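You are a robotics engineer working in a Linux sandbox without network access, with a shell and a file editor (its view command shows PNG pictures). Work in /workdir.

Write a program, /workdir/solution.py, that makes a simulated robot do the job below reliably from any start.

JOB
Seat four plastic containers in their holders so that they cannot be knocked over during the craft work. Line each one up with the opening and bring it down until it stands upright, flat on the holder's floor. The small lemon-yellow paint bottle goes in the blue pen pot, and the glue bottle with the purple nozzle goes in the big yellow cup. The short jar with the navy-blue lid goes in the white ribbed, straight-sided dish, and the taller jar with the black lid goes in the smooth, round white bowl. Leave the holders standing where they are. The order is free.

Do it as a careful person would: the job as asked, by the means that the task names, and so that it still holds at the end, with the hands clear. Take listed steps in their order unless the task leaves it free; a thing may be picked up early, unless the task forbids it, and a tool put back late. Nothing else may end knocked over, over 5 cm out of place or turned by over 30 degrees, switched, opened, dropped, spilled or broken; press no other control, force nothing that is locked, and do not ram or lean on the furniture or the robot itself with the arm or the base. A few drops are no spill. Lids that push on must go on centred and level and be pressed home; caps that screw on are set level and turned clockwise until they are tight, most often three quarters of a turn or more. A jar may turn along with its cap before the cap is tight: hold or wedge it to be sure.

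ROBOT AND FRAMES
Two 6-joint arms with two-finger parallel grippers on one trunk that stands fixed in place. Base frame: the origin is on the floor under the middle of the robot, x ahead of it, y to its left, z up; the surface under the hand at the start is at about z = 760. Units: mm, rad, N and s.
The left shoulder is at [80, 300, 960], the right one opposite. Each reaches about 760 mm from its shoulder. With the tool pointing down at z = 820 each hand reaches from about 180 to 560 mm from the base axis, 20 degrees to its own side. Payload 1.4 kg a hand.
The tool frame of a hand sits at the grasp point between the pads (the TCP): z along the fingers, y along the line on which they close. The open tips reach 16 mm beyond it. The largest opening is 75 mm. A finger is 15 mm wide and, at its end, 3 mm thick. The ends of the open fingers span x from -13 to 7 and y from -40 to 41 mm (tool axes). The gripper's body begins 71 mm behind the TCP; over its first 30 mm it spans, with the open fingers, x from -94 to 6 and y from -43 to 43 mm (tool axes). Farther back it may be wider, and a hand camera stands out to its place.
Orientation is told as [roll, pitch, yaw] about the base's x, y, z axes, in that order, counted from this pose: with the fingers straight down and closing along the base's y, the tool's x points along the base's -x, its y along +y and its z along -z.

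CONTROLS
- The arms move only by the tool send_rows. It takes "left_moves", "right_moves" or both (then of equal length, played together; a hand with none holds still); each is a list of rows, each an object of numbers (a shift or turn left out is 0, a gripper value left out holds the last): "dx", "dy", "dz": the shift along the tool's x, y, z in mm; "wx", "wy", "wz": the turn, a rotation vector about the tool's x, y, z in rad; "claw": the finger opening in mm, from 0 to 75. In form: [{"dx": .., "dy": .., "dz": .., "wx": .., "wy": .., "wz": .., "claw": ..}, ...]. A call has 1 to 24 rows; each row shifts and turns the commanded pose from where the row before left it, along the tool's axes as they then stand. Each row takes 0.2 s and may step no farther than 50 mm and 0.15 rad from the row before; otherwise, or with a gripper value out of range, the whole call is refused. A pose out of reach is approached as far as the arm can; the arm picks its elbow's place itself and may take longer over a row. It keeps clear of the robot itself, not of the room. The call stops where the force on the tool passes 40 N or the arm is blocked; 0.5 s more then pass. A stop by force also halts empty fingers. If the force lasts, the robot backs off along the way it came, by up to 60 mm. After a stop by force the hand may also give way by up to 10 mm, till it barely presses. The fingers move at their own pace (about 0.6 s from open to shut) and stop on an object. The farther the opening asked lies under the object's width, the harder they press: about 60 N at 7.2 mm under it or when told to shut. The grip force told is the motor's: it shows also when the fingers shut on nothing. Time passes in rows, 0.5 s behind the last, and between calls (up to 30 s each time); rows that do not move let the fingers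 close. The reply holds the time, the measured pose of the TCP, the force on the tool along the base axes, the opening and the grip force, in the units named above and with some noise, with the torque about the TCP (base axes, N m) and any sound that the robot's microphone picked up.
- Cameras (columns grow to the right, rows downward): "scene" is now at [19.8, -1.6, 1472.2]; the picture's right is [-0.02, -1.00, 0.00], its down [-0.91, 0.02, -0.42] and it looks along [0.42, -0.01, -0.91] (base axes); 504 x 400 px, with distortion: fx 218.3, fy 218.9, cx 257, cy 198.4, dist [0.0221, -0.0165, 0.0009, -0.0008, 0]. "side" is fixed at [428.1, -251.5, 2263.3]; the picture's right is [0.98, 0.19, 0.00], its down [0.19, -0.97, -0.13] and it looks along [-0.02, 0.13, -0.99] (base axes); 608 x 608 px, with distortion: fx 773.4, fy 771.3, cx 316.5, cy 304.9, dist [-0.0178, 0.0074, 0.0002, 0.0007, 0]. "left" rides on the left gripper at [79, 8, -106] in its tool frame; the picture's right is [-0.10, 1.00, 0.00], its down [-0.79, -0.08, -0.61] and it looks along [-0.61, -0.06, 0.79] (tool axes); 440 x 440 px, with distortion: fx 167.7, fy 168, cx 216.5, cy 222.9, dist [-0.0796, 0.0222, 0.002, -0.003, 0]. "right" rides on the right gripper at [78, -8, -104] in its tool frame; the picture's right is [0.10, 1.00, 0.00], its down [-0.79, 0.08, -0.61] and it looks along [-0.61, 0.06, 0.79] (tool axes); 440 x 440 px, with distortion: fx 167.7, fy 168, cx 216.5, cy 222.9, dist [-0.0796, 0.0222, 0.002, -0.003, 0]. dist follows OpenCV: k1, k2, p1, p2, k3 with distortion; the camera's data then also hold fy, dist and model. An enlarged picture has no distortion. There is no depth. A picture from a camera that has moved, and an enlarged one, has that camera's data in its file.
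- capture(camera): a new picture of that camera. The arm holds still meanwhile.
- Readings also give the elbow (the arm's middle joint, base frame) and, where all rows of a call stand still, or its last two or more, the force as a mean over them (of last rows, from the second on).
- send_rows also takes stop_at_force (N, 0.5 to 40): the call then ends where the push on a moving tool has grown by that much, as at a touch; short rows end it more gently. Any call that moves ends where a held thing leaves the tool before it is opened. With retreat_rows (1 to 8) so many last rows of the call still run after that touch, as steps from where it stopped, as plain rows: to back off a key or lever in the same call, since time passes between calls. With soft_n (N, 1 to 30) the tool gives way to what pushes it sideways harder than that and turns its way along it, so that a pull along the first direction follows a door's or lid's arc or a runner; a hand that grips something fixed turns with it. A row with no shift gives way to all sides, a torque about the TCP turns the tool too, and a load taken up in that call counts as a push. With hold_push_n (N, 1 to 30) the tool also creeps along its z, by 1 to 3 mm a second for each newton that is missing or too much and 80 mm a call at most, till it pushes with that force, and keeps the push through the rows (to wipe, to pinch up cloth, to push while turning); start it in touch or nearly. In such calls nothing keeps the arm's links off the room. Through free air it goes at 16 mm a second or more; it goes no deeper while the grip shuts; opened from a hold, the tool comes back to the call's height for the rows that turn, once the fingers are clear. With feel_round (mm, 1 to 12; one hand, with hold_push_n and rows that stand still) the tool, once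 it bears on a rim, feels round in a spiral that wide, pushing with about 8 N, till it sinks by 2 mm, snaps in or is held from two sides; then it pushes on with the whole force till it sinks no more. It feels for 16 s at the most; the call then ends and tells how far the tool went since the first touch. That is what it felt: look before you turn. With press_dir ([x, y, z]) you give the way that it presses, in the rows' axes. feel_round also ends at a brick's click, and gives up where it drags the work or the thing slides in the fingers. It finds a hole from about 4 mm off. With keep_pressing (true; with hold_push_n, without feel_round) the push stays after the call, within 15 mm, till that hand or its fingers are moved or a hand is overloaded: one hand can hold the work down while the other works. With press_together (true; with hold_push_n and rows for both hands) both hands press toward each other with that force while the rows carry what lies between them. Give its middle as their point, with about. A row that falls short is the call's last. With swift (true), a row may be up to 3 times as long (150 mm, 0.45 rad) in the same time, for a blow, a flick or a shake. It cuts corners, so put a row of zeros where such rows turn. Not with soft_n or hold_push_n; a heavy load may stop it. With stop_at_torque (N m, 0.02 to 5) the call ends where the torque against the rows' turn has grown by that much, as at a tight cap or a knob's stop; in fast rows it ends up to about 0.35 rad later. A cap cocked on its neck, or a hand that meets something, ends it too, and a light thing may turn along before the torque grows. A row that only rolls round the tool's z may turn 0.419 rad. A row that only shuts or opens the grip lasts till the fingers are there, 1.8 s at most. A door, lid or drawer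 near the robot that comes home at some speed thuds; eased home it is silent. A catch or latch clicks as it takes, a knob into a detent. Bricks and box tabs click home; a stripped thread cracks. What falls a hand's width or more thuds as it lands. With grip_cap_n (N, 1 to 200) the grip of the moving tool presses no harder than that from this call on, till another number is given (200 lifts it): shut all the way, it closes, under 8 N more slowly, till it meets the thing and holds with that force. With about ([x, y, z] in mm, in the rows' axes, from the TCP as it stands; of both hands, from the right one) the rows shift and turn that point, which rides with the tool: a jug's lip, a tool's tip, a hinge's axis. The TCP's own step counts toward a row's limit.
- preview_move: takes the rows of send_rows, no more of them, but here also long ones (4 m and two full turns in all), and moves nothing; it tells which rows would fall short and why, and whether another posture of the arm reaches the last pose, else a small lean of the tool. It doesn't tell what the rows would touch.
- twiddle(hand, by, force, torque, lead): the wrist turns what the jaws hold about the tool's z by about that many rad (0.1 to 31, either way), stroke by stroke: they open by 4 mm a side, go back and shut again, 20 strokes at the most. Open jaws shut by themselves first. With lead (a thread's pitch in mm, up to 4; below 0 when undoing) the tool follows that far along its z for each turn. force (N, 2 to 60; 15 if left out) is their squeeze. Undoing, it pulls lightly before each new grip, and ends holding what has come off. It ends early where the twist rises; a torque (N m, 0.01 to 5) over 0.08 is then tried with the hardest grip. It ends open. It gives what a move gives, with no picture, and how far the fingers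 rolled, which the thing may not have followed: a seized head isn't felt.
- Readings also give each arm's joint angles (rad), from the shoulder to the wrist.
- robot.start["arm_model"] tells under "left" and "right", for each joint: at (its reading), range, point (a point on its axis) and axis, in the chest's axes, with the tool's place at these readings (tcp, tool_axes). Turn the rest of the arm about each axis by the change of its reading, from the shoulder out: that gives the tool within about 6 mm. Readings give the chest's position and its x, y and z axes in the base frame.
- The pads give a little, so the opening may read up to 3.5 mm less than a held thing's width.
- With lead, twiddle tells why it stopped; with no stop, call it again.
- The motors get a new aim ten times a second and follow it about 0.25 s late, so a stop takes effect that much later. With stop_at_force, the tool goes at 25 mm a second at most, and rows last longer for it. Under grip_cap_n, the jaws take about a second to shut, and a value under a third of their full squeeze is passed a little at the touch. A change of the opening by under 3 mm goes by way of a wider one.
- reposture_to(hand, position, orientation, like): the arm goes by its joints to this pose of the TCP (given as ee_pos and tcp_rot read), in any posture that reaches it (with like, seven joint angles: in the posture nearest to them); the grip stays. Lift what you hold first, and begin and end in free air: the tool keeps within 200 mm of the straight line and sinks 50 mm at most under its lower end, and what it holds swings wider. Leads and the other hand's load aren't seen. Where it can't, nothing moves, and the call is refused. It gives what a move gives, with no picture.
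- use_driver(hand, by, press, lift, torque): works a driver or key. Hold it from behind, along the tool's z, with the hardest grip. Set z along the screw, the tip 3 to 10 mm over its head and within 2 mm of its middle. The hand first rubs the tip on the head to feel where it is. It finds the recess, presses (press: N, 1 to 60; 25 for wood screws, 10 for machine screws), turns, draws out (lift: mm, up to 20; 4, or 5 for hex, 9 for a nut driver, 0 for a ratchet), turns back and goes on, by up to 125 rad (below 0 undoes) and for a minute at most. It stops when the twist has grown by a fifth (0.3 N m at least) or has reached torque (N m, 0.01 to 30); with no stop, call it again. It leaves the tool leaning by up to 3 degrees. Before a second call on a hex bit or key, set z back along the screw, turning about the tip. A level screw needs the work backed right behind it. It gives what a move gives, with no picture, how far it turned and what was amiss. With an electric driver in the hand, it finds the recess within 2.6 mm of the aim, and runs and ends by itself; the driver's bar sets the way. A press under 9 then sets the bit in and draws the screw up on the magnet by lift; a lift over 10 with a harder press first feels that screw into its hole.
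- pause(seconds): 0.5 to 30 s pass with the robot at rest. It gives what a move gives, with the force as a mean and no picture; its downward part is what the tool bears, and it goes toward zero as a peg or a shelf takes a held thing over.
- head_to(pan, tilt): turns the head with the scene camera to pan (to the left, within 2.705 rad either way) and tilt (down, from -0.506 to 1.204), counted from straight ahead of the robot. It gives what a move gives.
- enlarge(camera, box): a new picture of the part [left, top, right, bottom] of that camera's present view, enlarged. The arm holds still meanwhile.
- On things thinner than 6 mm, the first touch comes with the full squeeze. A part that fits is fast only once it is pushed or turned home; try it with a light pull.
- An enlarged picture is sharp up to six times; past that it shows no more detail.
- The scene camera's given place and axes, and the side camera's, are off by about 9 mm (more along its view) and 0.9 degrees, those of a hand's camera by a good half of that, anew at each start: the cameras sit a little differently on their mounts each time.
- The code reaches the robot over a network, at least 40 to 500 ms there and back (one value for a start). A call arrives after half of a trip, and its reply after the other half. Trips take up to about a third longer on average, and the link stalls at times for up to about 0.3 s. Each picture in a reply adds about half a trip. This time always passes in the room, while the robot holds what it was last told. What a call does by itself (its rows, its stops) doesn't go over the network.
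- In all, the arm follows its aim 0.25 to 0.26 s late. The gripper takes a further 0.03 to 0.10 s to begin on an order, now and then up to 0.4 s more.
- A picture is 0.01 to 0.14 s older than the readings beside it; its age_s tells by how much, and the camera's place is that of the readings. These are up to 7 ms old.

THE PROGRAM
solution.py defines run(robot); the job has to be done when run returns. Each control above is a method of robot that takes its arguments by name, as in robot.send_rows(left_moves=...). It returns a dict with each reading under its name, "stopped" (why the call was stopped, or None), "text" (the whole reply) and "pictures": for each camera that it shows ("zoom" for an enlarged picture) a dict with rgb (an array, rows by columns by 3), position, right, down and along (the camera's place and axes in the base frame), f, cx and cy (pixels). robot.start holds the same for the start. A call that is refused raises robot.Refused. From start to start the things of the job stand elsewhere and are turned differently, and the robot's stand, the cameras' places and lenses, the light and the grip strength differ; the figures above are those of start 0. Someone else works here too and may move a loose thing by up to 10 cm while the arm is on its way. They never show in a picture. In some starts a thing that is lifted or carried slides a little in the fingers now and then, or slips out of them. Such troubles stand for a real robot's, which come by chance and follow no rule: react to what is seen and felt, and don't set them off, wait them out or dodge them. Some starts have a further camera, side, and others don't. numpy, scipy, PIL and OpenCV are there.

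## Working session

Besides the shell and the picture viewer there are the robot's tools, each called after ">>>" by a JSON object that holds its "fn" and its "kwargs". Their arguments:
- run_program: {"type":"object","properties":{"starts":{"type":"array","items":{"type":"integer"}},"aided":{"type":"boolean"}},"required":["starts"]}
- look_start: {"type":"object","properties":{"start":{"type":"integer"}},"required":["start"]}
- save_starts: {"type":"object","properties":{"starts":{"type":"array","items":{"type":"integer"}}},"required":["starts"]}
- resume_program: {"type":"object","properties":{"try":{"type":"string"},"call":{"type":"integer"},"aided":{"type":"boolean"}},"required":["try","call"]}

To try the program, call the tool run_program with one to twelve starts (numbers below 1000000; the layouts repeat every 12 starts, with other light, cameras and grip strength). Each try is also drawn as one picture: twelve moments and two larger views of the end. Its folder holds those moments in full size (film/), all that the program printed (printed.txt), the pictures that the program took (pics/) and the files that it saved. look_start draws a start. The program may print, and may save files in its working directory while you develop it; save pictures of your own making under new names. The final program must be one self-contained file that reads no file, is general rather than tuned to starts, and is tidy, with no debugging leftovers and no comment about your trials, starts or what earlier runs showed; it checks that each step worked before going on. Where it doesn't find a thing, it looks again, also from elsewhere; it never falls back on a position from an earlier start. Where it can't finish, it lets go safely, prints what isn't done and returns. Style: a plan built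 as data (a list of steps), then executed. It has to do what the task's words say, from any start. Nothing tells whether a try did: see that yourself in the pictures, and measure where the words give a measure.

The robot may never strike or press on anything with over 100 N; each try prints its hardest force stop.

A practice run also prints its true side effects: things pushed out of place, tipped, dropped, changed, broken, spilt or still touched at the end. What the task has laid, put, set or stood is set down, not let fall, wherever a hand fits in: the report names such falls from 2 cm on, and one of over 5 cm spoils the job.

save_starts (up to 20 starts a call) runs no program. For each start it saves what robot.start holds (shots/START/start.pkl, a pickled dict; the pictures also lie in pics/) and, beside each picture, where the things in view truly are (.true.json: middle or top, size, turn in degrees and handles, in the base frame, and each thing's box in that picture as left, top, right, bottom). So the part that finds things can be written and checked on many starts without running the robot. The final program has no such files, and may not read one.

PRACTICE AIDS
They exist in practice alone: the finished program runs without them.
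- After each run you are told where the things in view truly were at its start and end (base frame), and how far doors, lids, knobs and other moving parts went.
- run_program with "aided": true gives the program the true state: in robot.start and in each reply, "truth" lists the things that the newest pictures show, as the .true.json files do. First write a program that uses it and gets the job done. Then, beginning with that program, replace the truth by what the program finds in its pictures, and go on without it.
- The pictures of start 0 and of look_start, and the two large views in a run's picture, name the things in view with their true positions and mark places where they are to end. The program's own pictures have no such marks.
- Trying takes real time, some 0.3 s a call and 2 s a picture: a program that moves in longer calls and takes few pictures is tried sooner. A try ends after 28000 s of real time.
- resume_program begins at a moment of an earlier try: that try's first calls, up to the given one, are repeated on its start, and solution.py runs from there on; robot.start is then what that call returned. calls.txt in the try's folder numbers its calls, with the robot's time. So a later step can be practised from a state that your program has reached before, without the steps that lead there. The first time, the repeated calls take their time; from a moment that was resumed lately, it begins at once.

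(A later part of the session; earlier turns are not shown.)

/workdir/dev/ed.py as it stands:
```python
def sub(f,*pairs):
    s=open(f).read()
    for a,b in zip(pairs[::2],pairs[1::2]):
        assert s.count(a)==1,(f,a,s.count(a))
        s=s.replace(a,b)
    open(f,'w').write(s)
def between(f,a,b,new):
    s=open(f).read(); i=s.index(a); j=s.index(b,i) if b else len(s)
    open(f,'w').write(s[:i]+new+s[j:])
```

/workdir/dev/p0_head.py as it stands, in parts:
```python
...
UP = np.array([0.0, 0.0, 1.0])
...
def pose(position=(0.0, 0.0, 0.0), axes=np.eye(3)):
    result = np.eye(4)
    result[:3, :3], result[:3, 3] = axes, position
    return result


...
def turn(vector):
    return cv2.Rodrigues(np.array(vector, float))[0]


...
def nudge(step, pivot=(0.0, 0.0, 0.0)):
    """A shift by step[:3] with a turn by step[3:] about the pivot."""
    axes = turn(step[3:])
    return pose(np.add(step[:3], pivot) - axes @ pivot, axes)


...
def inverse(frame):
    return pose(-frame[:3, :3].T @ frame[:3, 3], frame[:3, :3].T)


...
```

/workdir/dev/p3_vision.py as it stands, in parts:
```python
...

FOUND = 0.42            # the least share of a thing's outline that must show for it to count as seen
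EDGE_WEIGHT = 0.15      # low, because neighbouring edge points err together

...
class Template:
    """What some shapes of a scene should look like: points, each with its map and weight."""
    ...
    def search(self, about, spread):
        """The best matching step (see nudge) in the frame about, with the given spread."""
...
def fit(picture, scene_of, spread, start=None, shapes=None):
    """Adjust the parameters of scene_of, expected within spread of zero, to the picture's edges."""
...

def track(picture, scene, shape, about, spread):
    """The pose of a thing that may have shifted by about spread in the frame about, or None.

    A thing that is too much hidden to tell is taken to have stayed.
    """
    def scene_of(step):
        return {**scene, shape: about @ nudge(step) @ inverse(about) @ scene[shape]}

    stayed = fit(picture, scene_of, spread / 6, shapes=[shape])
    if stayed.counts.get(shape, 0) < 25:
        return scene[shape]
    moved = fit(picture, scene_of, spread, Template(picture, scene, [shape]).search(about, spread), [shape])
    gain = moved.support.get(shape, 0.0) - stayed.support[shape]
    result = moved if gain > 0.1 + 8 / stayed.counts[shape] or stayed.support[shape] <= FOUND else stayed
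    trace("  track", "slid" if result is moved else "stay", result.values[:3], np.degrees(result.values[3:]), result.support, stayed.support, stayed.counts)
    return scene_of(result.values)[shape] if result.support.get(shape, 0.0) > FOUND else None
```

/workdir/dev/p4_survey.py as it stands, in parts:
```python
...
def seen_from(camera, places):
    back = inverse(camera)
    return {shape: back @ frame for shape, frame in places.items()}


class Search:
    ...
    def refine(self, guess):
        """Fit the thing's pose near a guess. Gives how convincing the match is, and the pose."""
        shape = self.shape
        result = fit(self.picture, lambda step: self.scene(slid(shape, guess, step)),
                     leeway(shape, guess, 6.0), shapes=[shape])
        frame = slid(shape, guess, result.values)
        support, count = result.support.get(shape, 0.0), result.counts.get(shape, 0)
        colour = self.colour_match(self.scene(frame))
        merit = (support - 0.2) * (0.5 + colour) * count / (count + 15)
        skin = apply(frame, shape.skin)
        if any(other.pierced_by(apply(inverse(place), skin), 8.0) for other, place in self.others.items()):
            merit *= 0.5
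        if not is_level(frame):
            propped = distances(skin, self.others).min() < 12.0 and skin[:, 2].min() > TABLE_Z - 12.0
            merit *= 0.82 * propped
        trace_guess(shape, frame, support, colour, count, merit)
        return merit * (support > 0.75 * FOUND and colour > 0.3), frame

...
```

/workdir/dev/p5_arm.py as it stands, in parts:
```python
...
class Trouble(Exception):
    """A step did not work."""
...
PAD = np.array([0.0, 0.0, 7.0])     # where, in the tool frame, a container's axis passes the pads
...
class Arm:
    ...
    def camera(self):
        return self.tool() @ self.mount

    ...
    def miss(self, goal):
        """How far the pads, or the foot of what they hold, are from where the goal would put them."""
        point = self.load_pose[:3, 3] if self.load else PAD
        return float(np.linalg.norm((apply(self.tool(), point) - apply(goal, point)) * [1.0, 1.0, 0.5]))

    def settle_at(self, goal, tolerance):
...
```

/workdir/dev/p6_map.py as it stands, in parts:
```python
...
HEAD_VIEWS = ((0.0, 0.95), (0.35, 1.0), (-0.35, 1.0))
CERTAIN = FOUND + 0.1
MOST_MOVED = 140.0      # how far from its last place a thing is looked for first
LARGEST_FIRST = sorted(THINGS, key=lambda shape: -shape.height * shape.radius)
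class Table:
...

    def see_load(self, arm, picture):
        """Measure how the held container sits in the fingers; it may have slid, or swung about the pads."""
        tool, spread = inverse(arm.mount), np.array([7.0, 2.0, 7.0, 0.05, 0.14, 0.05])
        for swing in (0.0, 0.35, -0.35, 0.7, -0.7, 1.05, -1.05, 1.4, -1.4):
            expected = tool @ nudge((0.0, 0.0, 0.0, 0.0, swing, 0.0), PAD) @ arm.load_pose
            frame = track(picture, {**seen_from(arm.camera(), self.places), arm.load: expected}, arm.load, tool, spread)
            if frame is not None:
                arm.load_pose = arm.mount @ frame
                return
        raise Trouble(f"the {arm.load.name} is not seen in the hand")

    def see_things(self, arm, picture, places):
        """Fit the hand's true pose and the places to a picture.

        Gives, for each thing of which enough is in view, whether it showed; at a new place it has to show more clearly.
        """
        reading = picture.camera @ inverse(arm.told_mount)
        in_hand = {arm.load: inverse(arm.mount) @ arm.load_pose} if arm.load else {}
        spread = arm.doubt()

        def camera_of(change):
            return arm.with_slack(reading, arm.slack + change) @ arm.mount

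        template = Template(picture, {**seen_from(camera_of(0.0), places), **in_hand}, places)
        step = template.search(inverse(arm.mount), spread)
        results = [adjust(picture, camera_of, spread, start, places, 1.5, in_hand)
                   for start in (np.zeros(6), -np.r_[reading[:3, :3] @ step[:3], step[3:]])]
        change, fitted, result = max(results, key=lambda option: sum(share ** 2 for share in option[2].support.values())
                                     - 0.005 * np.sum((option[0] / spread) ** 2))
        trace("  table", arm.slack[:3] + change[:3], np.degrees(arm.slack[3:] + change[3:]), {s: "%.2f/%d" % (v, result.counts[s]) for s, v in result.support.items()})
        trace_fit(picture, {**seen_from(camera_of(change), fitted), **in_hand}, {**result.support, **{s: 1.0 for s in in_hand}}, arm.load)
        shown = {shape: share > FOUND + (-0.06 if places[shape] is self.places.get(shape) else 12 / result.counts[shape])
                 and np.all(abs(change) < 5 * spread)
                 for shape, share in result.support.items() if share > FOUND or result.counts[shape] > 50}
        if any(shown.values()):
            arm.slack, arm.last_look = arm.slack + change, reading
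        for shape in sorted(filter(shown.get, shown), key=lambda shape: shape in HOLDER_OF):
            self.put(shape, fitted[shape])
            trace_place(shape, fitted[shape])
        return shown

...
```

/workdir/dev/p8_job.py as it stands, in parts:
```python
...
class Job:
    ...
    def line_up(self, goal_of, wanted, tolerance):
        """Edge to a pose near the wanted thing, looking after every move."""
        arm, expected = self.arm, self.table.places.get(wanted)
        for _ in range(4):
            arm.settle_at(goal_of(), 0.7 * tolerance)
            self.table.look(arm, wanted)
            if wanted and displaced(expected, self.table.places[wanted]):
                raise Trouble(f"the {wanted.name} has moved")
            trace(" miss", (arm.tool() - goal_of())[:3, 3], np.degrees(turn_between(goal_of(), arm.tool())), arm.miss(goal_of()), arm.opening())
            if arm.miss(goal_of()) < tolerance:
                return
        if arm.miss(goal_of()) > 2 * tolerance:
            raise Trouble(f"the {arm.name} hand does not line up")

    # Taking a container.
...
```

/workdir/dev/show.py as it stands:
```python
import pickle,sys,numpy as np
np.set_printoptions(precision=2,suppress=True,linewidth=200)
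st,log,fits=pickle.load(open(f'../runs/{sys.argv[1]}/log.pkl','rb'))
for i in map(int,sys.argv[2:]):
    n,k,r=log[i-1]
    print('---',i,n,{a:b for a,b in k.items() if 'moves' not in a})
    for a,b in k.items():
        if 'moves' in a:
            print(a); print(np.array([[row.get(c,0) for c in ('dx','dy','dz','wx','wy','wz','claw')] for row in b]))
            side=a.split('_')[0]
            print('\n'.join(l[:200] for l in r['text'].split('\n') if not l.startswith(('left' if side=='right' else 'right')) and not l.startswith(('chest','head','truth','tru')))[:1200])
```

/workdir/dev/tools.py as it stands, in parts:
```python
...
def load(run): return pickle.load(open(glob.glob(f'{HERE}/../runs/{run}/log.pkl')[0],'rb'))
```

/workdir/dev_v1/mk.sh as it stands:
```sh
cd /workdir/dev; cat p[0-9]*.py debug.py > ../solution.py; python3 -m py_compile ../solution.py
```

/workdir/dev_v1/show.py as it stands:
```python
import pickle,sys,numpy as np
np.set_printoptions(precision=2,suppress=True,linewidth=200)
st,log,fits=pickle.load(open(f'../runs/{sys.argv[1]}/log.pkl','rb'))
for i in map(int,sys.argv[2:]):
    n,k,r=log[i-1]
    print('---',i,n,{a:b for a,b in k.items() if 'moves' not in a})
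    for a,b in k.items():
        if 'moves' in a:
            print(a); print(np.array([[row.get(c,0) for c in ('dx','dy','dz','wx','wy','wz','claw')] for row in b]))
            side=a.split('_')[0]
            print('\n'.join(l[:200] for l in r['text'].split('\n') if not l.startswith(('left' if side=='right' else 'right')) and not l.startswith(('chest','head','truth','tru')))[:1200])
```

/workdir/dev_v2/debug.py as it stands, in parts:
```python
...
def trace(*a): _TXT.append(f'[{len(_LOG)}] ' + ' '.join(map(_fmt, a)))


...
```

```bash
cd /workdir/dev && grep -h -E "^\[12[0-6]\]" ../runs/018_start2/trace.txt | cut -c1-130; python3 show.py 018_start2 126 | tail -12; python3 - <<'E'
import glob,re,collections
import numpy as np
R=collections.defaultdict(list); S=collections.defaultdict(list)
for f in glob.glob('../runs/01[4-8]_*/trace.txt'):
    prev=None;n=0
    for l in open(f):
        m=re.match(r'\[(\d+)\] ([A-Z_]+) (\w+)$',l)
        if m: step=m[2]; n=0
        m=re.search(r' miss .*\] ([\d.]+) ',l)
        if m:
            v=float(m[1]); R[step,min(n,3)].append(v); tol={'APPROACH':4,'GRASP':2.2,'CARRY':4,'LOWER':3}[step]; n=0 if v<tol else n+1
        m=re.search(r'track .*\] (\w+)=([\d.]+) ',l)
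        if m and step!='INSPECT' and '018' not in f: S[m[1],step].append(float(m[2]))
for k in sorted(R): print(k,len(R[k]),np.percentile(R[k],[50,90,100]).round(1))
for k in sorted(S): print(k,len(S[k]),np.percentile(S[k],[0,10,50]).round(2))
E
```

```text
[120]    edge [-1.4 -0.4  0.4] [0.1 0.1 0.1] 1.53 [ 0.6 -4.5  5.   2.8 -2.1  2.7]
[121]   table [ 2.1 -4.   0.8] [-1.  -0.6  3.2] pot=0.66/252 pnt=0.90/41
[121]  miss [-0.3 -2.6  0.5] [0.1 0.2 0.1] 2.69 37.00
[122]    edge [ 1.8 -0.3  0.4] [-0.3 -0.4  0.2] 1.89 [ -2.8  -0.1   2.4 -11.1   4.5  -1.7]
[123]    edge [ 0.7 -0.8  0.3] [ 0.  -0.1  0.1] 1.13 [-1.8 -0.  -0.2 -1.8  0.1 -0. ]
[124]   table [ 2.2 -4.9  0.2] [-1.1 -0.5  3.2] pot=0.63/241 pnt=0.89/42
[124]  miss [ 0.8 -2.  -0.3] [ 0.  -0.1  0.1] 2.14 37.00
[125]       TRUE pnt [616.0, -137.0, 811.0] 1 
[125]  closed 24.50 56.60
[125] LIFT pnt
[126]       TRUE pnt [615.0, -142.0, 810.0] 0 
[126]       STOP stopped in row 15 (right hand): the held thing left the tool; the commanded pose is now the measured one
[126] TROUBLE the lemon-yellow paint bottle slipped out of the fingers
[126] RELEASE None
 [-4.01 -0.33 -4.11 -0.   -0.    0.    0.  ]]
clock: 261.0
right_ee_pos: [613.7, -136.0, 918.4]
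right_tcp_rot: [-0.068, -0.78, 0.001]
right_contact_force: [-1.5, -1.5, -0.8]
right_moment: [0.02, 0.0, 0.03]
right_opening: 0.0
right_grasp_force: 43.5
right_joint angles: [0.358, 0.752, 0.0, 1.18, 0.482, 1.885, 0.264]
right_elbow: [248.1, -230.1, 1152.9]
right joints allow a turn about the tool's z of: [1.745, -2.269]
stopped in row 15 (right hand): the held thing left the tool; the commanded pose is now the measured one
('APPROACH', 0) 132 [2.  3.  4.5]
('APPROACH', 1) 1 [1.9 1.9 1.9]
('CARRY', 0) 103 [2.  3.1 4.8]
('CARRY', 1) 2 [1.9 2.2 2.3]
('GRASP', 0) 132 [1.1 2.  3.7]
('GRASP', 1) 8 [1.2 1.6 2.1]
('LOWER', 0) 130 [ 1.5  2.7 11. ]
('LOWER', 1) 10 [2.  3.  8.2]
('LOWER', 2) 1 [7.1 7.1 7.1]
('LOWER', 3) 1 [6. 6. 6.]
('glu', 'CARRY') 55 [0.66 0.71 0.78]
('glu', 'LIFT') 26 [0.62 0.66 0.72]
('glu', 'LOWER') 56 [0.7  0.75 0.84]
('pnt', 'CARRY') 56 [0.71 0.74 0.77]
('pnt', 'LIFT') 28 [0.63 0.68 0.74]
('pnt', 'LOWER') 37 [0.48 0.62 0.75]
('sjar', 'CARRY') 49 [0.49 0.59 0.63]
('sjar', 'LIFT') 26 [0.47 0.55 0.62]
('sjar', 'LOWER') 39 [0.59 0.74 0.82]
('tjar', 'CARRY') 43 [0.63 0.67 0.72]
('tjar', 'LIFT') 24 [0.64 0.66 0.72]
('tjar', 'LOWER') 38 [0.68 0.72 0.76]
```

```bash
cd /workdir/dev && python3 - <<'E'
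import glob,re,collections
import numpy as np
S=collections.defaultdict(list)
for f in glob.glob('../runs/01[4-8]_*/trace.txt'):
    for l in open(f):
        m=re.match(r'\[(\d+)\] ([A-Z_]+) (\w+)$',l)
        if m: step=m[2]; c=m[3]
        m=re.search(r'track (\w+) .*\] (\w+)=([\d.]+) \w+=([\d.]+) (?:\w+=)?(\d+)',l)
        if m and step=='INSPECT': S[c,'support'].append(float(m[3])); S[c,'count'].append(int(m[5]))
        m=re.search(r'(seat|rest) \[(.*)\] ([\d.]+)',l)
        if m:
            v=np.array(m[2].split(),float); S[c,m[1],'off'].append(np.hypot(*v[:2])); S[c,m[1],'z'].append(v[2]); S[c,m[1],'lean'].append(float(m[3]))
        H=dict(glu='cup',pnt='pot',sjar='dish',tjar='bowl')
        m=re.search(r' table .* %s=([\d.]+)'%H.get(c if m or 1 else '','x'),l) if 'step' in dir() else None
        if m and step in('CARRY','LOWER','INSPECT') and f[8:11] in('014','015','016'): S[c,'holder',step].append(float(m[1]))
for k in sorted(S): print(*k,len(S[k]),np.percentile(S[k],[0,10,50,90,100]).round(2))
E
```

```text
glu count 20 [151.  153.9 161.  165.  177. ]
glu holder CARRY 31 [0.65 0.66 0.71 0.75 0.81]
glu holder INSPECT 14 [0.69 0.7  0.76 0.79 0.82]
glu holder LOWER 43 [0.61 0.68 0.74 0.79 0.8 ]
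glu rest lean 20 [0.37 0.52 0.79 1.34 1.48]
glu rest off 20 [0.36 1.43 2.73 3.6  3.67]
glu rest z 20 [35.1  35.2  36.15 36.72 37.2 ]
glu seat lean 20 [0.06 0.12 0.26 0.48 0.57]
glu seat off 20 [0.14 0.29 0.44 1.18 1.6 ]
glu seat z 20 [35.2  35.3  36.1  36.83 37.2 ]
glu support 20 [0.71 0.73 0.76 0.8  0.83]
pnt count 21 [73. 75. 78. 80. 86.]
pnt holder CARRY 28 [0.6  0.61 0.67 0.73 0.75]
pnt holder INSPECT 13 [0.72 0.73 0.76 0.81 0.83]
pnt holder LOWER 40 [0.66 0.69 0.73 0.77 0.82]
pnt rest lean 21 [0.1  0.2  0.71 0.99 1.31]
pnt rest off 21 [0.5  1.04 3.11 5.12 6.14]
pnt rest z 21 [3.7 4.  4.5 4.8 5.2]
pnt seat lean 21 [0.03 0.07 0.15 0.28 0.46]
pnt seat off 21 [0.36 0.58 2.24 4.33 5.06]
pnt seat z 21 [3.8 4.1 4.6 5.  5.3]
pnt support 21 [0.73 0.77 0.84 0.85 0.9 ]
sjar count 22 [155.  161.  170.  176.8 179. ]
sjar holder CARRY 30 [0.52 0.56 0.6  0.64 0.7 ]
sjar holder INSPECT 14 [0.53 0.58 0.59 0.63 0.65]
sjar holder LOWER 31 [0.51 0.54 0.57 0.6  0.63]
sjar rest lean 22 [0.11 0.27 0.56 1.12 2.07]
sjar rest off 22 [0.   2.12 2.83 4.99 5.53]
sjar rest z 22 [6.9  7.61 8.25 9.2  9.4 ]
sjar seat lean 22 [0.07 0.12 0.24 0.33 0.64]
sjar seat off 22 [0.95 1.24 2.72 4.18 4.97]
sjar seat z 22 [6.5  7.21 8.25 9.08 9.7 ]
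sjar support 22 [0.64 0.65 0.71 0.74 0.76]
tjar count 22 [191.  193.  198.5 210.  213. ]
tjar holder CARRY 28 [0.58 0.62 0.66 0.71 0.75]
tjar holder INSPECT 14 [0.68 0.69 0.73 0.75 0.78]
tjar holder LOWER 29 [0.64 0.67 0.7  0.73 0.76]
tjar rest lean 22 [0.04 0.07 0.3  0.45 0.53]
tjar rest off 22 [0.2  0.42 0.67 1.11 1.63]
tjar rest z 22 [11.9  12.61 13.55 13.9  14.2 ]
tjar seat lean 22 [0.05 0.06 0.15 0.3  0.36]
tjar seat off 22 [0.1  0.14 0.5  0.85 1.02]
tjar seat z 22 [11.7  12.2  13.4  14.18 14.5 ]
tjar support 22 [0.73 0.77 0.83 0.86 0.89]
```

```bash
cd /workdir && grep -ril goal start0 shots/0 runs/014_start6 2>/dev/null | head; python3 - <<'E'
import json
for t in json.load(open('/workdir/shots/0/pics/000_scene.true.json')):
    if any(w in t['name'] for w in('glue','cup','goal')): print(t)
E
ls runs/014_start6 runs/014_start6/film
```

```text
runs/014_start6/solution.py
runs/014_start6:
calls.txt
film
film.png
log.pkl
pics
printed.txt
solution.py
trace.txt

runs/014_start6/film:
00_0s.png
01_28s.png
02_43s.png
03_61s.png
04_81s.png
05_93s.png
06_115s.png
07_130s.png
08_157s.png
09_188s.png
10_211s.png
11_234s.pngTraceback (most recent call last):
  File "<stdin>", line 3, in <module>
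  File "<stdin>", line 3, in <genexpr>
TypeError: string indices must be integers, not 'str'
```

View /workdir/start0/pics/000_side.png

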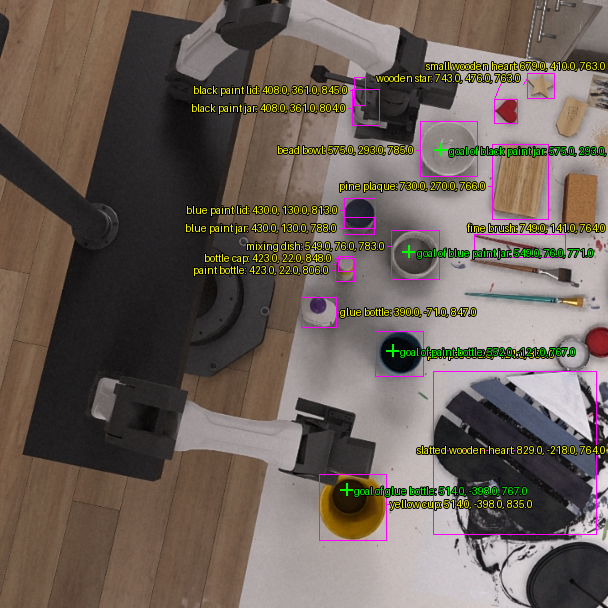

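```bash
cd /workdir/runs && grep -l -E "hold_push|bear_down\((1[0-9]|[2-9])" */solution.py; for r in 006_start0 007_start0 008_start0 009_start0 010_start0 010_start3; do echo == $r; grep -h -i -E "probe|push|press|glu.*88[0-9]" $r/printed.txt $r/trace.txt 2>/dev/null | head -12 | cut -c1-170; done; python3 - <<'E'
import json
d=json.load(open('/workdir/shots/0/pics/000_scene.true.json'))
for t in (d if isinstance(d,list) else sum([v for v in d.values() if isinstance(v,list)],[])):
    if any(w in str(t) for w in('glue','cup')): print(t)
E
```

```text
009_start0/solution.py
== 006_start0
[63]       TRUE glu [528.0, -400.0, 883.0] 3
== 007_start0
== 008_start0
[7]       TRUE glu [514.0, -397.0, 887.0] 0
[8]       TRUE glu [514.0, -398.0, 884.0] 0
[10]       TRUE glu [516.0, -398.0, 884.0] 1
[11]       TRUE glu [517.0, -398.0, 884.0] 1
== 009_start0
[10]       TRUE glu [514.0, -398.0, 885.0] 1
[11]       TRUE glu [515.0, -398.0, 884.0] 1
[12]       TRUE glu [517.0, -399.0, 883.0] 1
[20]       TRUE glu [513.0, -392.0, 889.0] 2
[21]       TRUE glu [514.0, -392.0, 885.0] 3
[23]       TRUE glu [514.0, -392.0, 884.0] 2
[30]       TRUE glu [512.0, -387.0, 885.0] 4
[31]       TRUE glu [513.0, -388.0, 883.0] 4
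[32]       TRUE glu [513.0, -387.0, 883.0] 4
[33]       TRUE glu [513.0, -387.0, 883.0] 3
[39]       TRUE glu [514.0, -381.0, 889.0] 5
[40]       TRUE glu [514.0, -379.0, 884.0] 5
== 010_start0
== 010_start3
[47]   probe [ 0.2  0.8 44.3] [12.7 -1.1 17. ] [-6.7  0.3 -3.7]
[48]       TRUE glu [557.0, -379.0, 885.0] 0
[48]   probe [ 0.8  0.4 39.5] [10.8 -2.  13.8] [ 2.3 -0.5  0. ]
[49]       TRUE glu [557.0, -378.0, 884.0] 0
[49]   probe [ 0.4  0.2 38. ] [10.8 -1.9 12.2] [-2.   1.7 -1.2]
[50]       TRUE glu [558.0, -379.0, 884.0] 0
[50]   probe [ 1.8  0.2 37.9] [10.1 -1.6  9.3] [-0.9 -0.4 -0.2]
[51]   press [ 0.9  0.3 36.8] [-5.6  1.1 -8.8] [0.8 0.1 0.1]
[53]       TRUE glu [558.0, -379.0, 883.0] 0
[94]   probe [ 3.   2.1 20.2] [6.6 0.1 6. ] [ 1.4  0.6 -0.4]
[95]   probe [-1.7 -0.6 16. ] [ 0.7 -1.6 -0.8] [-0.5  0.3  0.2]
[96]   press [-14.9  -4.2   5.2] [ 2.9 -0.1  0.5] [-9.6 -4.  -0.4]
{'name': 'glue bottle', 'centre': [390.0, -71.0, 847.0], 'size': [66.0, 42.0, 175.0], 'yaw': 177.0, 'tilt': 0, 'foot_top_z': [760.0, 935.0], 'box': [269, 161, 283, 198]}
{'name': 'yellow cup', 'centre': [514.0, -398.0, 835.0], 'size': [114.0, 111.0, 151.0], 'yaw': 78.0, 'tilt': 0, 'foot_top_z': [760.0, 911.0], 'box': [349, 126, 395, 168]}
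```

```bash
cd /workdir/runs && tail -32 009_start0/solution.py; grep -v edge 009_start0/trace.txt | head -40 | cut -c1-150
```

```text
def trace_fit(picture, scene, support, held=None):
    _FITS.append((len(_LOG), np.packbits(picture.free), {_SH[s]: v for s, v in scene.items()}, {**{_SH[s]: v for s, v in support.items()}, 'held': _SH.get(held)}))


class _Rec:
    def __init__(s, r): s._r = r; s.start = r.start; s.Refused = r.Refused; s._t = {}; s._note(r.start)
    def _note(s, r):
        for t in r.get('truth', []):
            n = _NM.get(t['name'])
            if n:
                v = (t['centre'], t['tilt'])
                if s._t.get(n, v) != v: trace('      TRUE', n, *v)
                s._t[n] = v
    def __getattr__(s, n):
        def call(**k):
            r = getattr(s._r, n)(**k)
            _LOG.append((n, k, r)); s._note(r)
            if r.get('stopped'): trace('      STOP', r['stopped'])
            for l in r['text'].split('\n'):
                if any(w in l for w in ('reach', 'sound', 'heard')): trace('      TEXT', l[:150])
            return r
        return call


_run = run


def run(robot):
    try: _run(_Rec(robot))
    finally:
        open('trace.txt', 'w').write('\n'.join(_TXT) + '\n')
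        _pk.dump((robot.start, _LOG, _FITS), open('log.pkl', 'wb'))
[3]       TRUE glu [520.0, -398.0, 921.0] 1
[4]       TRUE glu [514.0, -397.0, 918.0] 1
[5]       TRUE glu [515.0, -397.0, 913.0] 1
[6]       TRUE glu [514.0, -397.0, 903.0] 2
[7]       TRUE glu [514.0, -398.0, 894.0] 1
[8]       TRUE glu [515.0, -398.0, 892.0] 1
[9]       TRUE glu [515.0, -398.0, 890.0] 1
[10]       TRUE glu [514.0, -398.0, 885.0] 1
[10]       TRUE cup [513.0, -397.0, 835.0] 0
[11]       TRUE glu [515.0, -398.0, 884.0] 1
[11]       TRUE cup [514.0, -397.0, 835.0] 0
[12]       TRUE glu [517.0, -399.0, 883.0] 1
[12]       TRUE cup [517.0, -398.0, 835.0] 0
[14] -15 -21.30 [([517.0, -399.0], 1, 115.0, 795.0), ([517.0, -398.0], 0, 78.0, 760.0)]
[15]       TRUE glu [511.0, -398.0, 910.0] 2
[15]       TRUE cup [507.0, -398.0, 861.0] 4
[16]       TRUE glu [517.0, -397.0, 921.0] 2
[16]       TRUE cup [513.0, -392.0, 835.0] 0
[17]       TRUE glu [516.0, -397.0, 912.0] 2
[18]       TRUE glu [512.0, -395.0, 900.0] 3
[19]       TRUE glu [514.0, -393.0, 893.0] 2
[20]       TRUE glu [513.0, -392.0, 889.0] 2
[20]       TRUE cup [513.0, -390.0, 835.0] 0
[21]       TRUE glu [514.0, -392.0, 885.0] 3
[21]       TRUE cup [513.0, -389.0, 835.0] 0
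[23]       TRUE glu [514.0, -392.0, 884.0] 2
[23]       TRUE cup [514.0, -389.0, 835.0] 0
[24] -30 -18.60 [([514.0, -392.0], 2, 100.0, 795.0), ([514.0, -389.0], 0, 78.0, 760.0)]
[25]       TRUE glu [516.0, -392.0, 915.0] 2
[25]       TRUE cup [513.0, -389.0, 835.0] 0
[26]       TRUE glu [515.0, -389.0, 918.0] 4
[27]       TRUE glu [516.0, -391.0, 909.0] 4
[28]       TRUE glu [513.0, -389.0, 901.0] 4
[28]       TRUE cup [513.0, -388.0, 835.0] 0
[29]       TRUE glu [513.0, -389.0, 890.0] 3
[29]       TRUE cup [513.0, -386.0, 835.0] 0
[30]       TRUE glu [512.0, -387.0, 885.0] 4
[30]       TRUE cup [513.0, -383.0, 835.0] 0
[31]       TRUE glu [513.0, -388.0, 883.0] 4
[32]       TRUE glu [513.0, -387.0, 883.0] 4
```

```bash
cd /workdir/dev && python3 - <<'E'
from ed import *
between('p3_vision.py','def track(',None,'''def track(picture, scene, shape, about, spread, guesses=()):
    """The pose of a thing that may have shifted by about spread in the frame about, or None.

    The guesses are tried if it matches badly. Unless it matches clearly better elsewhere, it has stayed.
    """
    def match(frame, searching):
        def scene_of(step):
            return {**scene, shape: about @ nudge(step) @ inverse(about) @ frame}

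        start = Template(picture, scene_of(np.zeros(6)), [shape]).search(about, spread) if searching else None
        result = fit(picture, scene_of, spread if searching else spread / 6, start, [shape])
        trace("  track", "search" if searching else "stay", result.values[:3], np.degrees(result.values[3:]), result.support, result.counts)
        return result.support.get(shape, 0.0), result.counts.get(shape, 1), scene_of(result.values)[shape]

    merit, count, best = match(scene[shape], False)
    if count < 25:
        return scene[shape]
    for guess in (scene[shape], *guesses):
        support, count, frame = match(guess, True)
        if support - 0.1 - 8 / count > merit:
            merit, best = support - 0.1 - 8 / count, frame
            trace("  slid", shape, merit)
        if merit > CERTAIN:
            break
    return best if merit > FAINT else None


''')
sub('p3_vision.py','''FOUND = 0.42            # the least share of a thing's outline that must show for it to count as seen
''','''FAINT, FOUND, CERTAIN = 0.34, 0.42, 0.52    # shares of a thing's outline that show
''')
sub('p4_survey.py','support > 0.75 * FOUND','support > FAINT')
sub('p6_map.py','CERTAIN = FOUND + 0.1\n','',
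'share > FOUND + (-0.06 if places[shape] is self.places.get(shape) else 12 / result.counts[shape])','share > (FAINT if places[shape] is self.places.get(shape) else FOUND) + 12 / result.counts[shape]',
' if share > FOUND or result.counts[shape] > 50}',' if share > CERTAIN or result.counts[shape] > 50}')
between('p6_map.py','    def see_load','    def see_things','''    def see_load(self, arm, picture):
        """Measure how the held container sits in the fingers; it may have slid, turned or swung about the pads."""
        tool, spread = inverse(arm.mount), np.array([7.0, 2.0, 7.0, 0.05, 0.14, 0.05])
        expected = tool @ arm.load_pose
        guesses = [expected @ pose(axes=turn(UP * angle)) for angle in np.arange(0.3, 3.0, 0.3) if arm.load.oval]
        guesses += [tool @ nudge((0.0, 0.0, 0.0, 0.0, side * angle, 0.0), PAD) @ arm.load_pose
                    for angle in (0.35, 0.7, 1.05, 1.4) for side in (1, -1)]
        scene = {**seen_from(arm.camera(), self.places), arm.load: expected}
        frame = track(picture, scene, arm.load, tool, spread, guesses)
        if frame is None:
            raise Trouble(f"the {arm.load.name} is not seen in the hand")
        arm.load_pose = arm.mount @ frame

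''')
sub('p8_job.py','''        for _ in range(4):
            arm.settle_at(goal_of(), 0.7 * tolerance)''','''        for leniency in (1.0, 1.3, 2.0):
            arm.settle_at(goal_of(), 0.7 * tolerance)''','''            if arm.miss(goal_of()) < tolerance:
                return
        if arm.miss(goal_of()) > 2 * tolerance:
            raise Trouble(f"the {arm.name} hand does not line up")
''','''            if arm.miss(goal_of()) < leniency * tolerance:
                return
        raise Trouble(f"the {arm.name} hand does not line up")
''')
E
sed -n '/shown = {shape: share/,/return shown/p' p6_map.py
```

```text
        shown = {shape: share > (FAINT if places[shape] is self.places.get(shape) else FOUND) + 12 / result.counts[shape]
                 and np.all(abs(change) < 5 * spread)
                 for shape, share in result.support.items() if share > CERTAIN or result.counts[shape] > 50}
        if any(shown.values()):
            arm.slack, arm.last_look = arm.slack + change, reading
        for shape in sorted(filter(shown.get, shown), key=lambda shape: shape in HOLDER_OF):
            self.put(shape, fitted[shape])
            trace_place(shape, fitted[shape])
        return shown
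```

```bash
cd /workdir/dev && ls -la && wc -l p*.py && cat mk.sh && cat debug.py
```

```text
total 97560
drwxr-xr-x  2 agent agent     4096 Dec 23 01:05 .
drwxr-xr-x 11 agent agent     4096 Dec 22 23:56 ..
-rw-r--r--  1 agent agent     2365 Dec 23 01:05 a.txt
-rw-r--r--  1 agent agent      305 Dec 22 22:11 aimat.py
-rw-r--r--  1 agent agent     2253 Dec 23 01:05 b.txt
-rw-r--r--  1 agent agent     2684 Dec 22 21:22 base0.py
-rw-r--r--  1 agent agent     1087 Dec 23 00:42 brief.py
-rw-r--r--  1 agent agent     5011 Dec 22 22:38 bundle.py
-rw-r--r--  1 agent agent     4618 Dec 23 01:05 c.txt
-rw-r--r--  1 agent agent     1609 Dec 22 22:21 col.py
-rw-r--r--  1 agent agent     2467 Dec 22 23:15 debug.py
-rw-r--r--  1 agent agent     1195 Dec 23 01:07 drop.py
-rw-r--r--  1 agent agent      311 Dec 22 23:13 ed.py
-rw-r--r--  1 agent agent  7775588 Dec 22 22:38 f5.pkl
-rw-r--r--  1 agent agent 18042819 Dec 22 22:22 f6.pkl
-rw-r--r--  1 agent agent     1905 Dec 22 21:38 fing.py
-rw-r--r--  1 agent agent 50057485 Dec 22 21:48 fits.pkl
-rw-r--r--  1 agent agent      483 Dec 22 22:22 getfits.py
-rw-r--r--  1 agent agent     1743 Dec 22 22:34 harm.py
-rw-r--r--  1 agent agent     1912 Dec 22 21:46 hough.py
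-rw-r--r--  1 agent agent      435 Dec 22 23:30 hv.py
-rw-r--r--  1 agent agent      647 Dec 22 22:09 id1.py
-rw-r--r--  1 agent agent     1450 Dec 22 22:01 jt.py
-rw-r--r--  1 agent agent     1884 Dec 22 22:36 jt2.py
-rw-r--r--  1 agent agent     1174 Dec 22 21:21 kin0.py
-rw-r--r--  1 agent agent       99 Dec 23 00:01 mk.sh
-rw-r--r--  1 agent agent      441 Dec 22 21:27 mont.py
-rw-r--r--  1 agent agent     1692 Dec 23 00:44 move.py
-rw-r--r--  1 agent agent      664 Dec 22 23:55 moved.py
-rw-r--r--  1 agent agent      589 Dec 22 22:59 ov.py
-rw-r--r--  1 agent agent     3275 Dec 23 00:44 p0_head.py
-rw-r--r--  1 agent agent     6127 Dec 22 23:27 p1_shapes.py
-rw-r--r--  1 agent agent     2589 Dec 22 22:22 p2.bak
-rw-r--r--  1 agent agent     2578 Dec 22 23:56 p2_things.py
-rw-r--r--  1 agent agent    13246 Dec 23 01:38 p3_vision.py
-rw-r--r--  1 agent agent    10724 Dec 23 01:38 p4_survey.py
-rw-r--r--  1 agent agent    17048 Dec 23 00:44 p5_arm.py
-rw-r--r--  1 agent agent     8504 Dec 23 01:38 p6_map.py
-rw-r--r--  1 agent agent     7669 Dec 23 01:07 p7_planner.py
-rw-r--r--  1 agent agent    10595 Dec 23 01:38 p8_job.py
-rw-r--r--  1 agent agent     2044 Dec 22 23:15 p9_plan.py
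-rw-r--r--  1 agent agent     2811 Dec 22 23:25 pl.py
-rw-r--r--  1 agent agent     1115 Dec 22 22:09 plot.py
-rw-r--r--  1 agent agent     1552 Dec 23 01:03 reloc.py
-rw-r--r--  1 agent agent 23737815 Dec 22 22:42 rep.pkl
-rw-r--r--  1 agent agent     1331 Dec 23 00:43 replay.py
-rw-r--r--  1 agent agent      669 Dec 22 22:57 show.py
-rw-r--r--  1 agent agent     1066 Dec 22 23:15 sv.py
-rw-r--r--  1 agent agent     1523 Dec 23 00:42 sv1.py
-rw-r--r--  1 agent agent     1284 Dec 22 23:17 t1.py
-rw-r--r--  1 agent agent      860 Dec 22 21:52 t2.py
-rw-r--r--  1 agent agent      357 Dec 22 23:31 t3.py
-rw-r--r--  1 agent agent      249 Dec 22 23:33 t4.py
-rw-r--r--  1 agent agent      866 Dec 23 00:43 t5.py
-rw-r--r--  1 agent agent     1919 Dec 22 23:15 tools.py
  101 p0_head.py
  124 p1_shapes.py
   49 p2_things.py
  255 p3_vision.py
  207 p4_survey.py
  331 p5_arm.py
  160 p6_map.py
  144 p7_planner.py
  220 p8_job.py
   57 p9_plan.py
   48 pl.py
   15 plot.py
 1711 total
cd /workdir/dev; cat p[0-9]*.py debug.py $1 > ../solution.py; python3 -m py_compile ../solution.py


# ---- development only
import pickle as _pk, time as _tm
np.set_printoptions(precision=1, suppress=True, linewidth=200)
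_SH = dict(zip(THINGS, ['pnt', 'glu', 'sjar', 'tjar', 'pot', 'cup', 'dish', 'bowl']))
_NM = dict(zip(['paint bottle', 'glue bottle', 'blue paint jar', 'black paint jar', 'pen pot', 'yellow cup', 'mixing dish', 'bead bowl'], _SH.values()))
_LOG, _TXT, _FITS = [], [], []


def _fmt(a):
    if isinstance(a, Shape): return _SH[a]
    if isinstance(a, dict): return ' '.join(f'{_fmt(k)}={_fmt(v)}' for k, v in a.items())
    if isinstance(a, (float, np.floating)): return '%.2f' % a
    return str(a)


def trace(*a): _TXT.append(f'[{len(_LOG)}] ' + ' '.join(map(_fmt, a)))


def trace_fit(picture, scene, support, held=None):
    _FITS.append((len(_LOG), np.packbits(picture.free), {_SH[s]: v for s, v in scene.items()}, {**{_SH[s]: v for s, v in support.items()}, 'held': _SH.get(held)}))


def trace_guess(*a): pass


def trace_place(shape, frame):
    if lean(frame) > 0.01: trace('    place', shape, apply(frame, shape.middle), 'lean %.0f dir %.0f' % (np.degrees(lean(frame)), np.degrees(np.arctan2(frame[1, 2], frame[0, 2]))))


def trace_transfer(t):
    g = t.grip
    trace('transfer', g.arm.name, 't %.0f h %.0f op %.0f' % (np.degrees(np.arctan2(-g.tool[2, 0], -g.tool[2, 2])), apply(g.tool, PAD)[2], g.opening), g.cost, 'to', t.holder, t.goal[:3, 3], 'lean %.0f' % np.degrees(lean(t.goal)), np.degrees(g.arm.posture(t.goal @ g.tool)[3:]), t.cost)


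class _Rec:
    def __init__(s, r): s._r = r; s.start = r.start; s.Refused = r.Refused; s._t = {}; s._note(r.start)
    def _note(s, r):
        for t in r.get('truth', []):
            n = _NM.get(t['name'])
            if n:
                v = (t['centre'], t['tilt'], t['yaw'] if t['tilt'] > 9 else '')
                if s._t.get(n, v) != v: trace('      TRUE', n, *v)
                s._t[n] = v
    def __getattr__(s, n):
        def call(**k):
            r = getattr(s._r, n)(**k)
            _LOG.append((n, k, r)); s._note(r)
            if r.get('stopped'): trace('      STOP', r['stopped'])
            for l in r['text'].split('\n'):
                if any(w in l for w in ('reach', 'sound', 'heard')): trace('      TEXT', l[:150])
            return r
        return call


_run = run


def run(robot):
    try: _run(_Rec(robot))
    finally:
        open('trace.txt', 'w').write('\n'.join(_TXT) + '\n')
        _pk.dump((robot.start, _LOG, _FITS), open('log.pkl', 'wb'))
```

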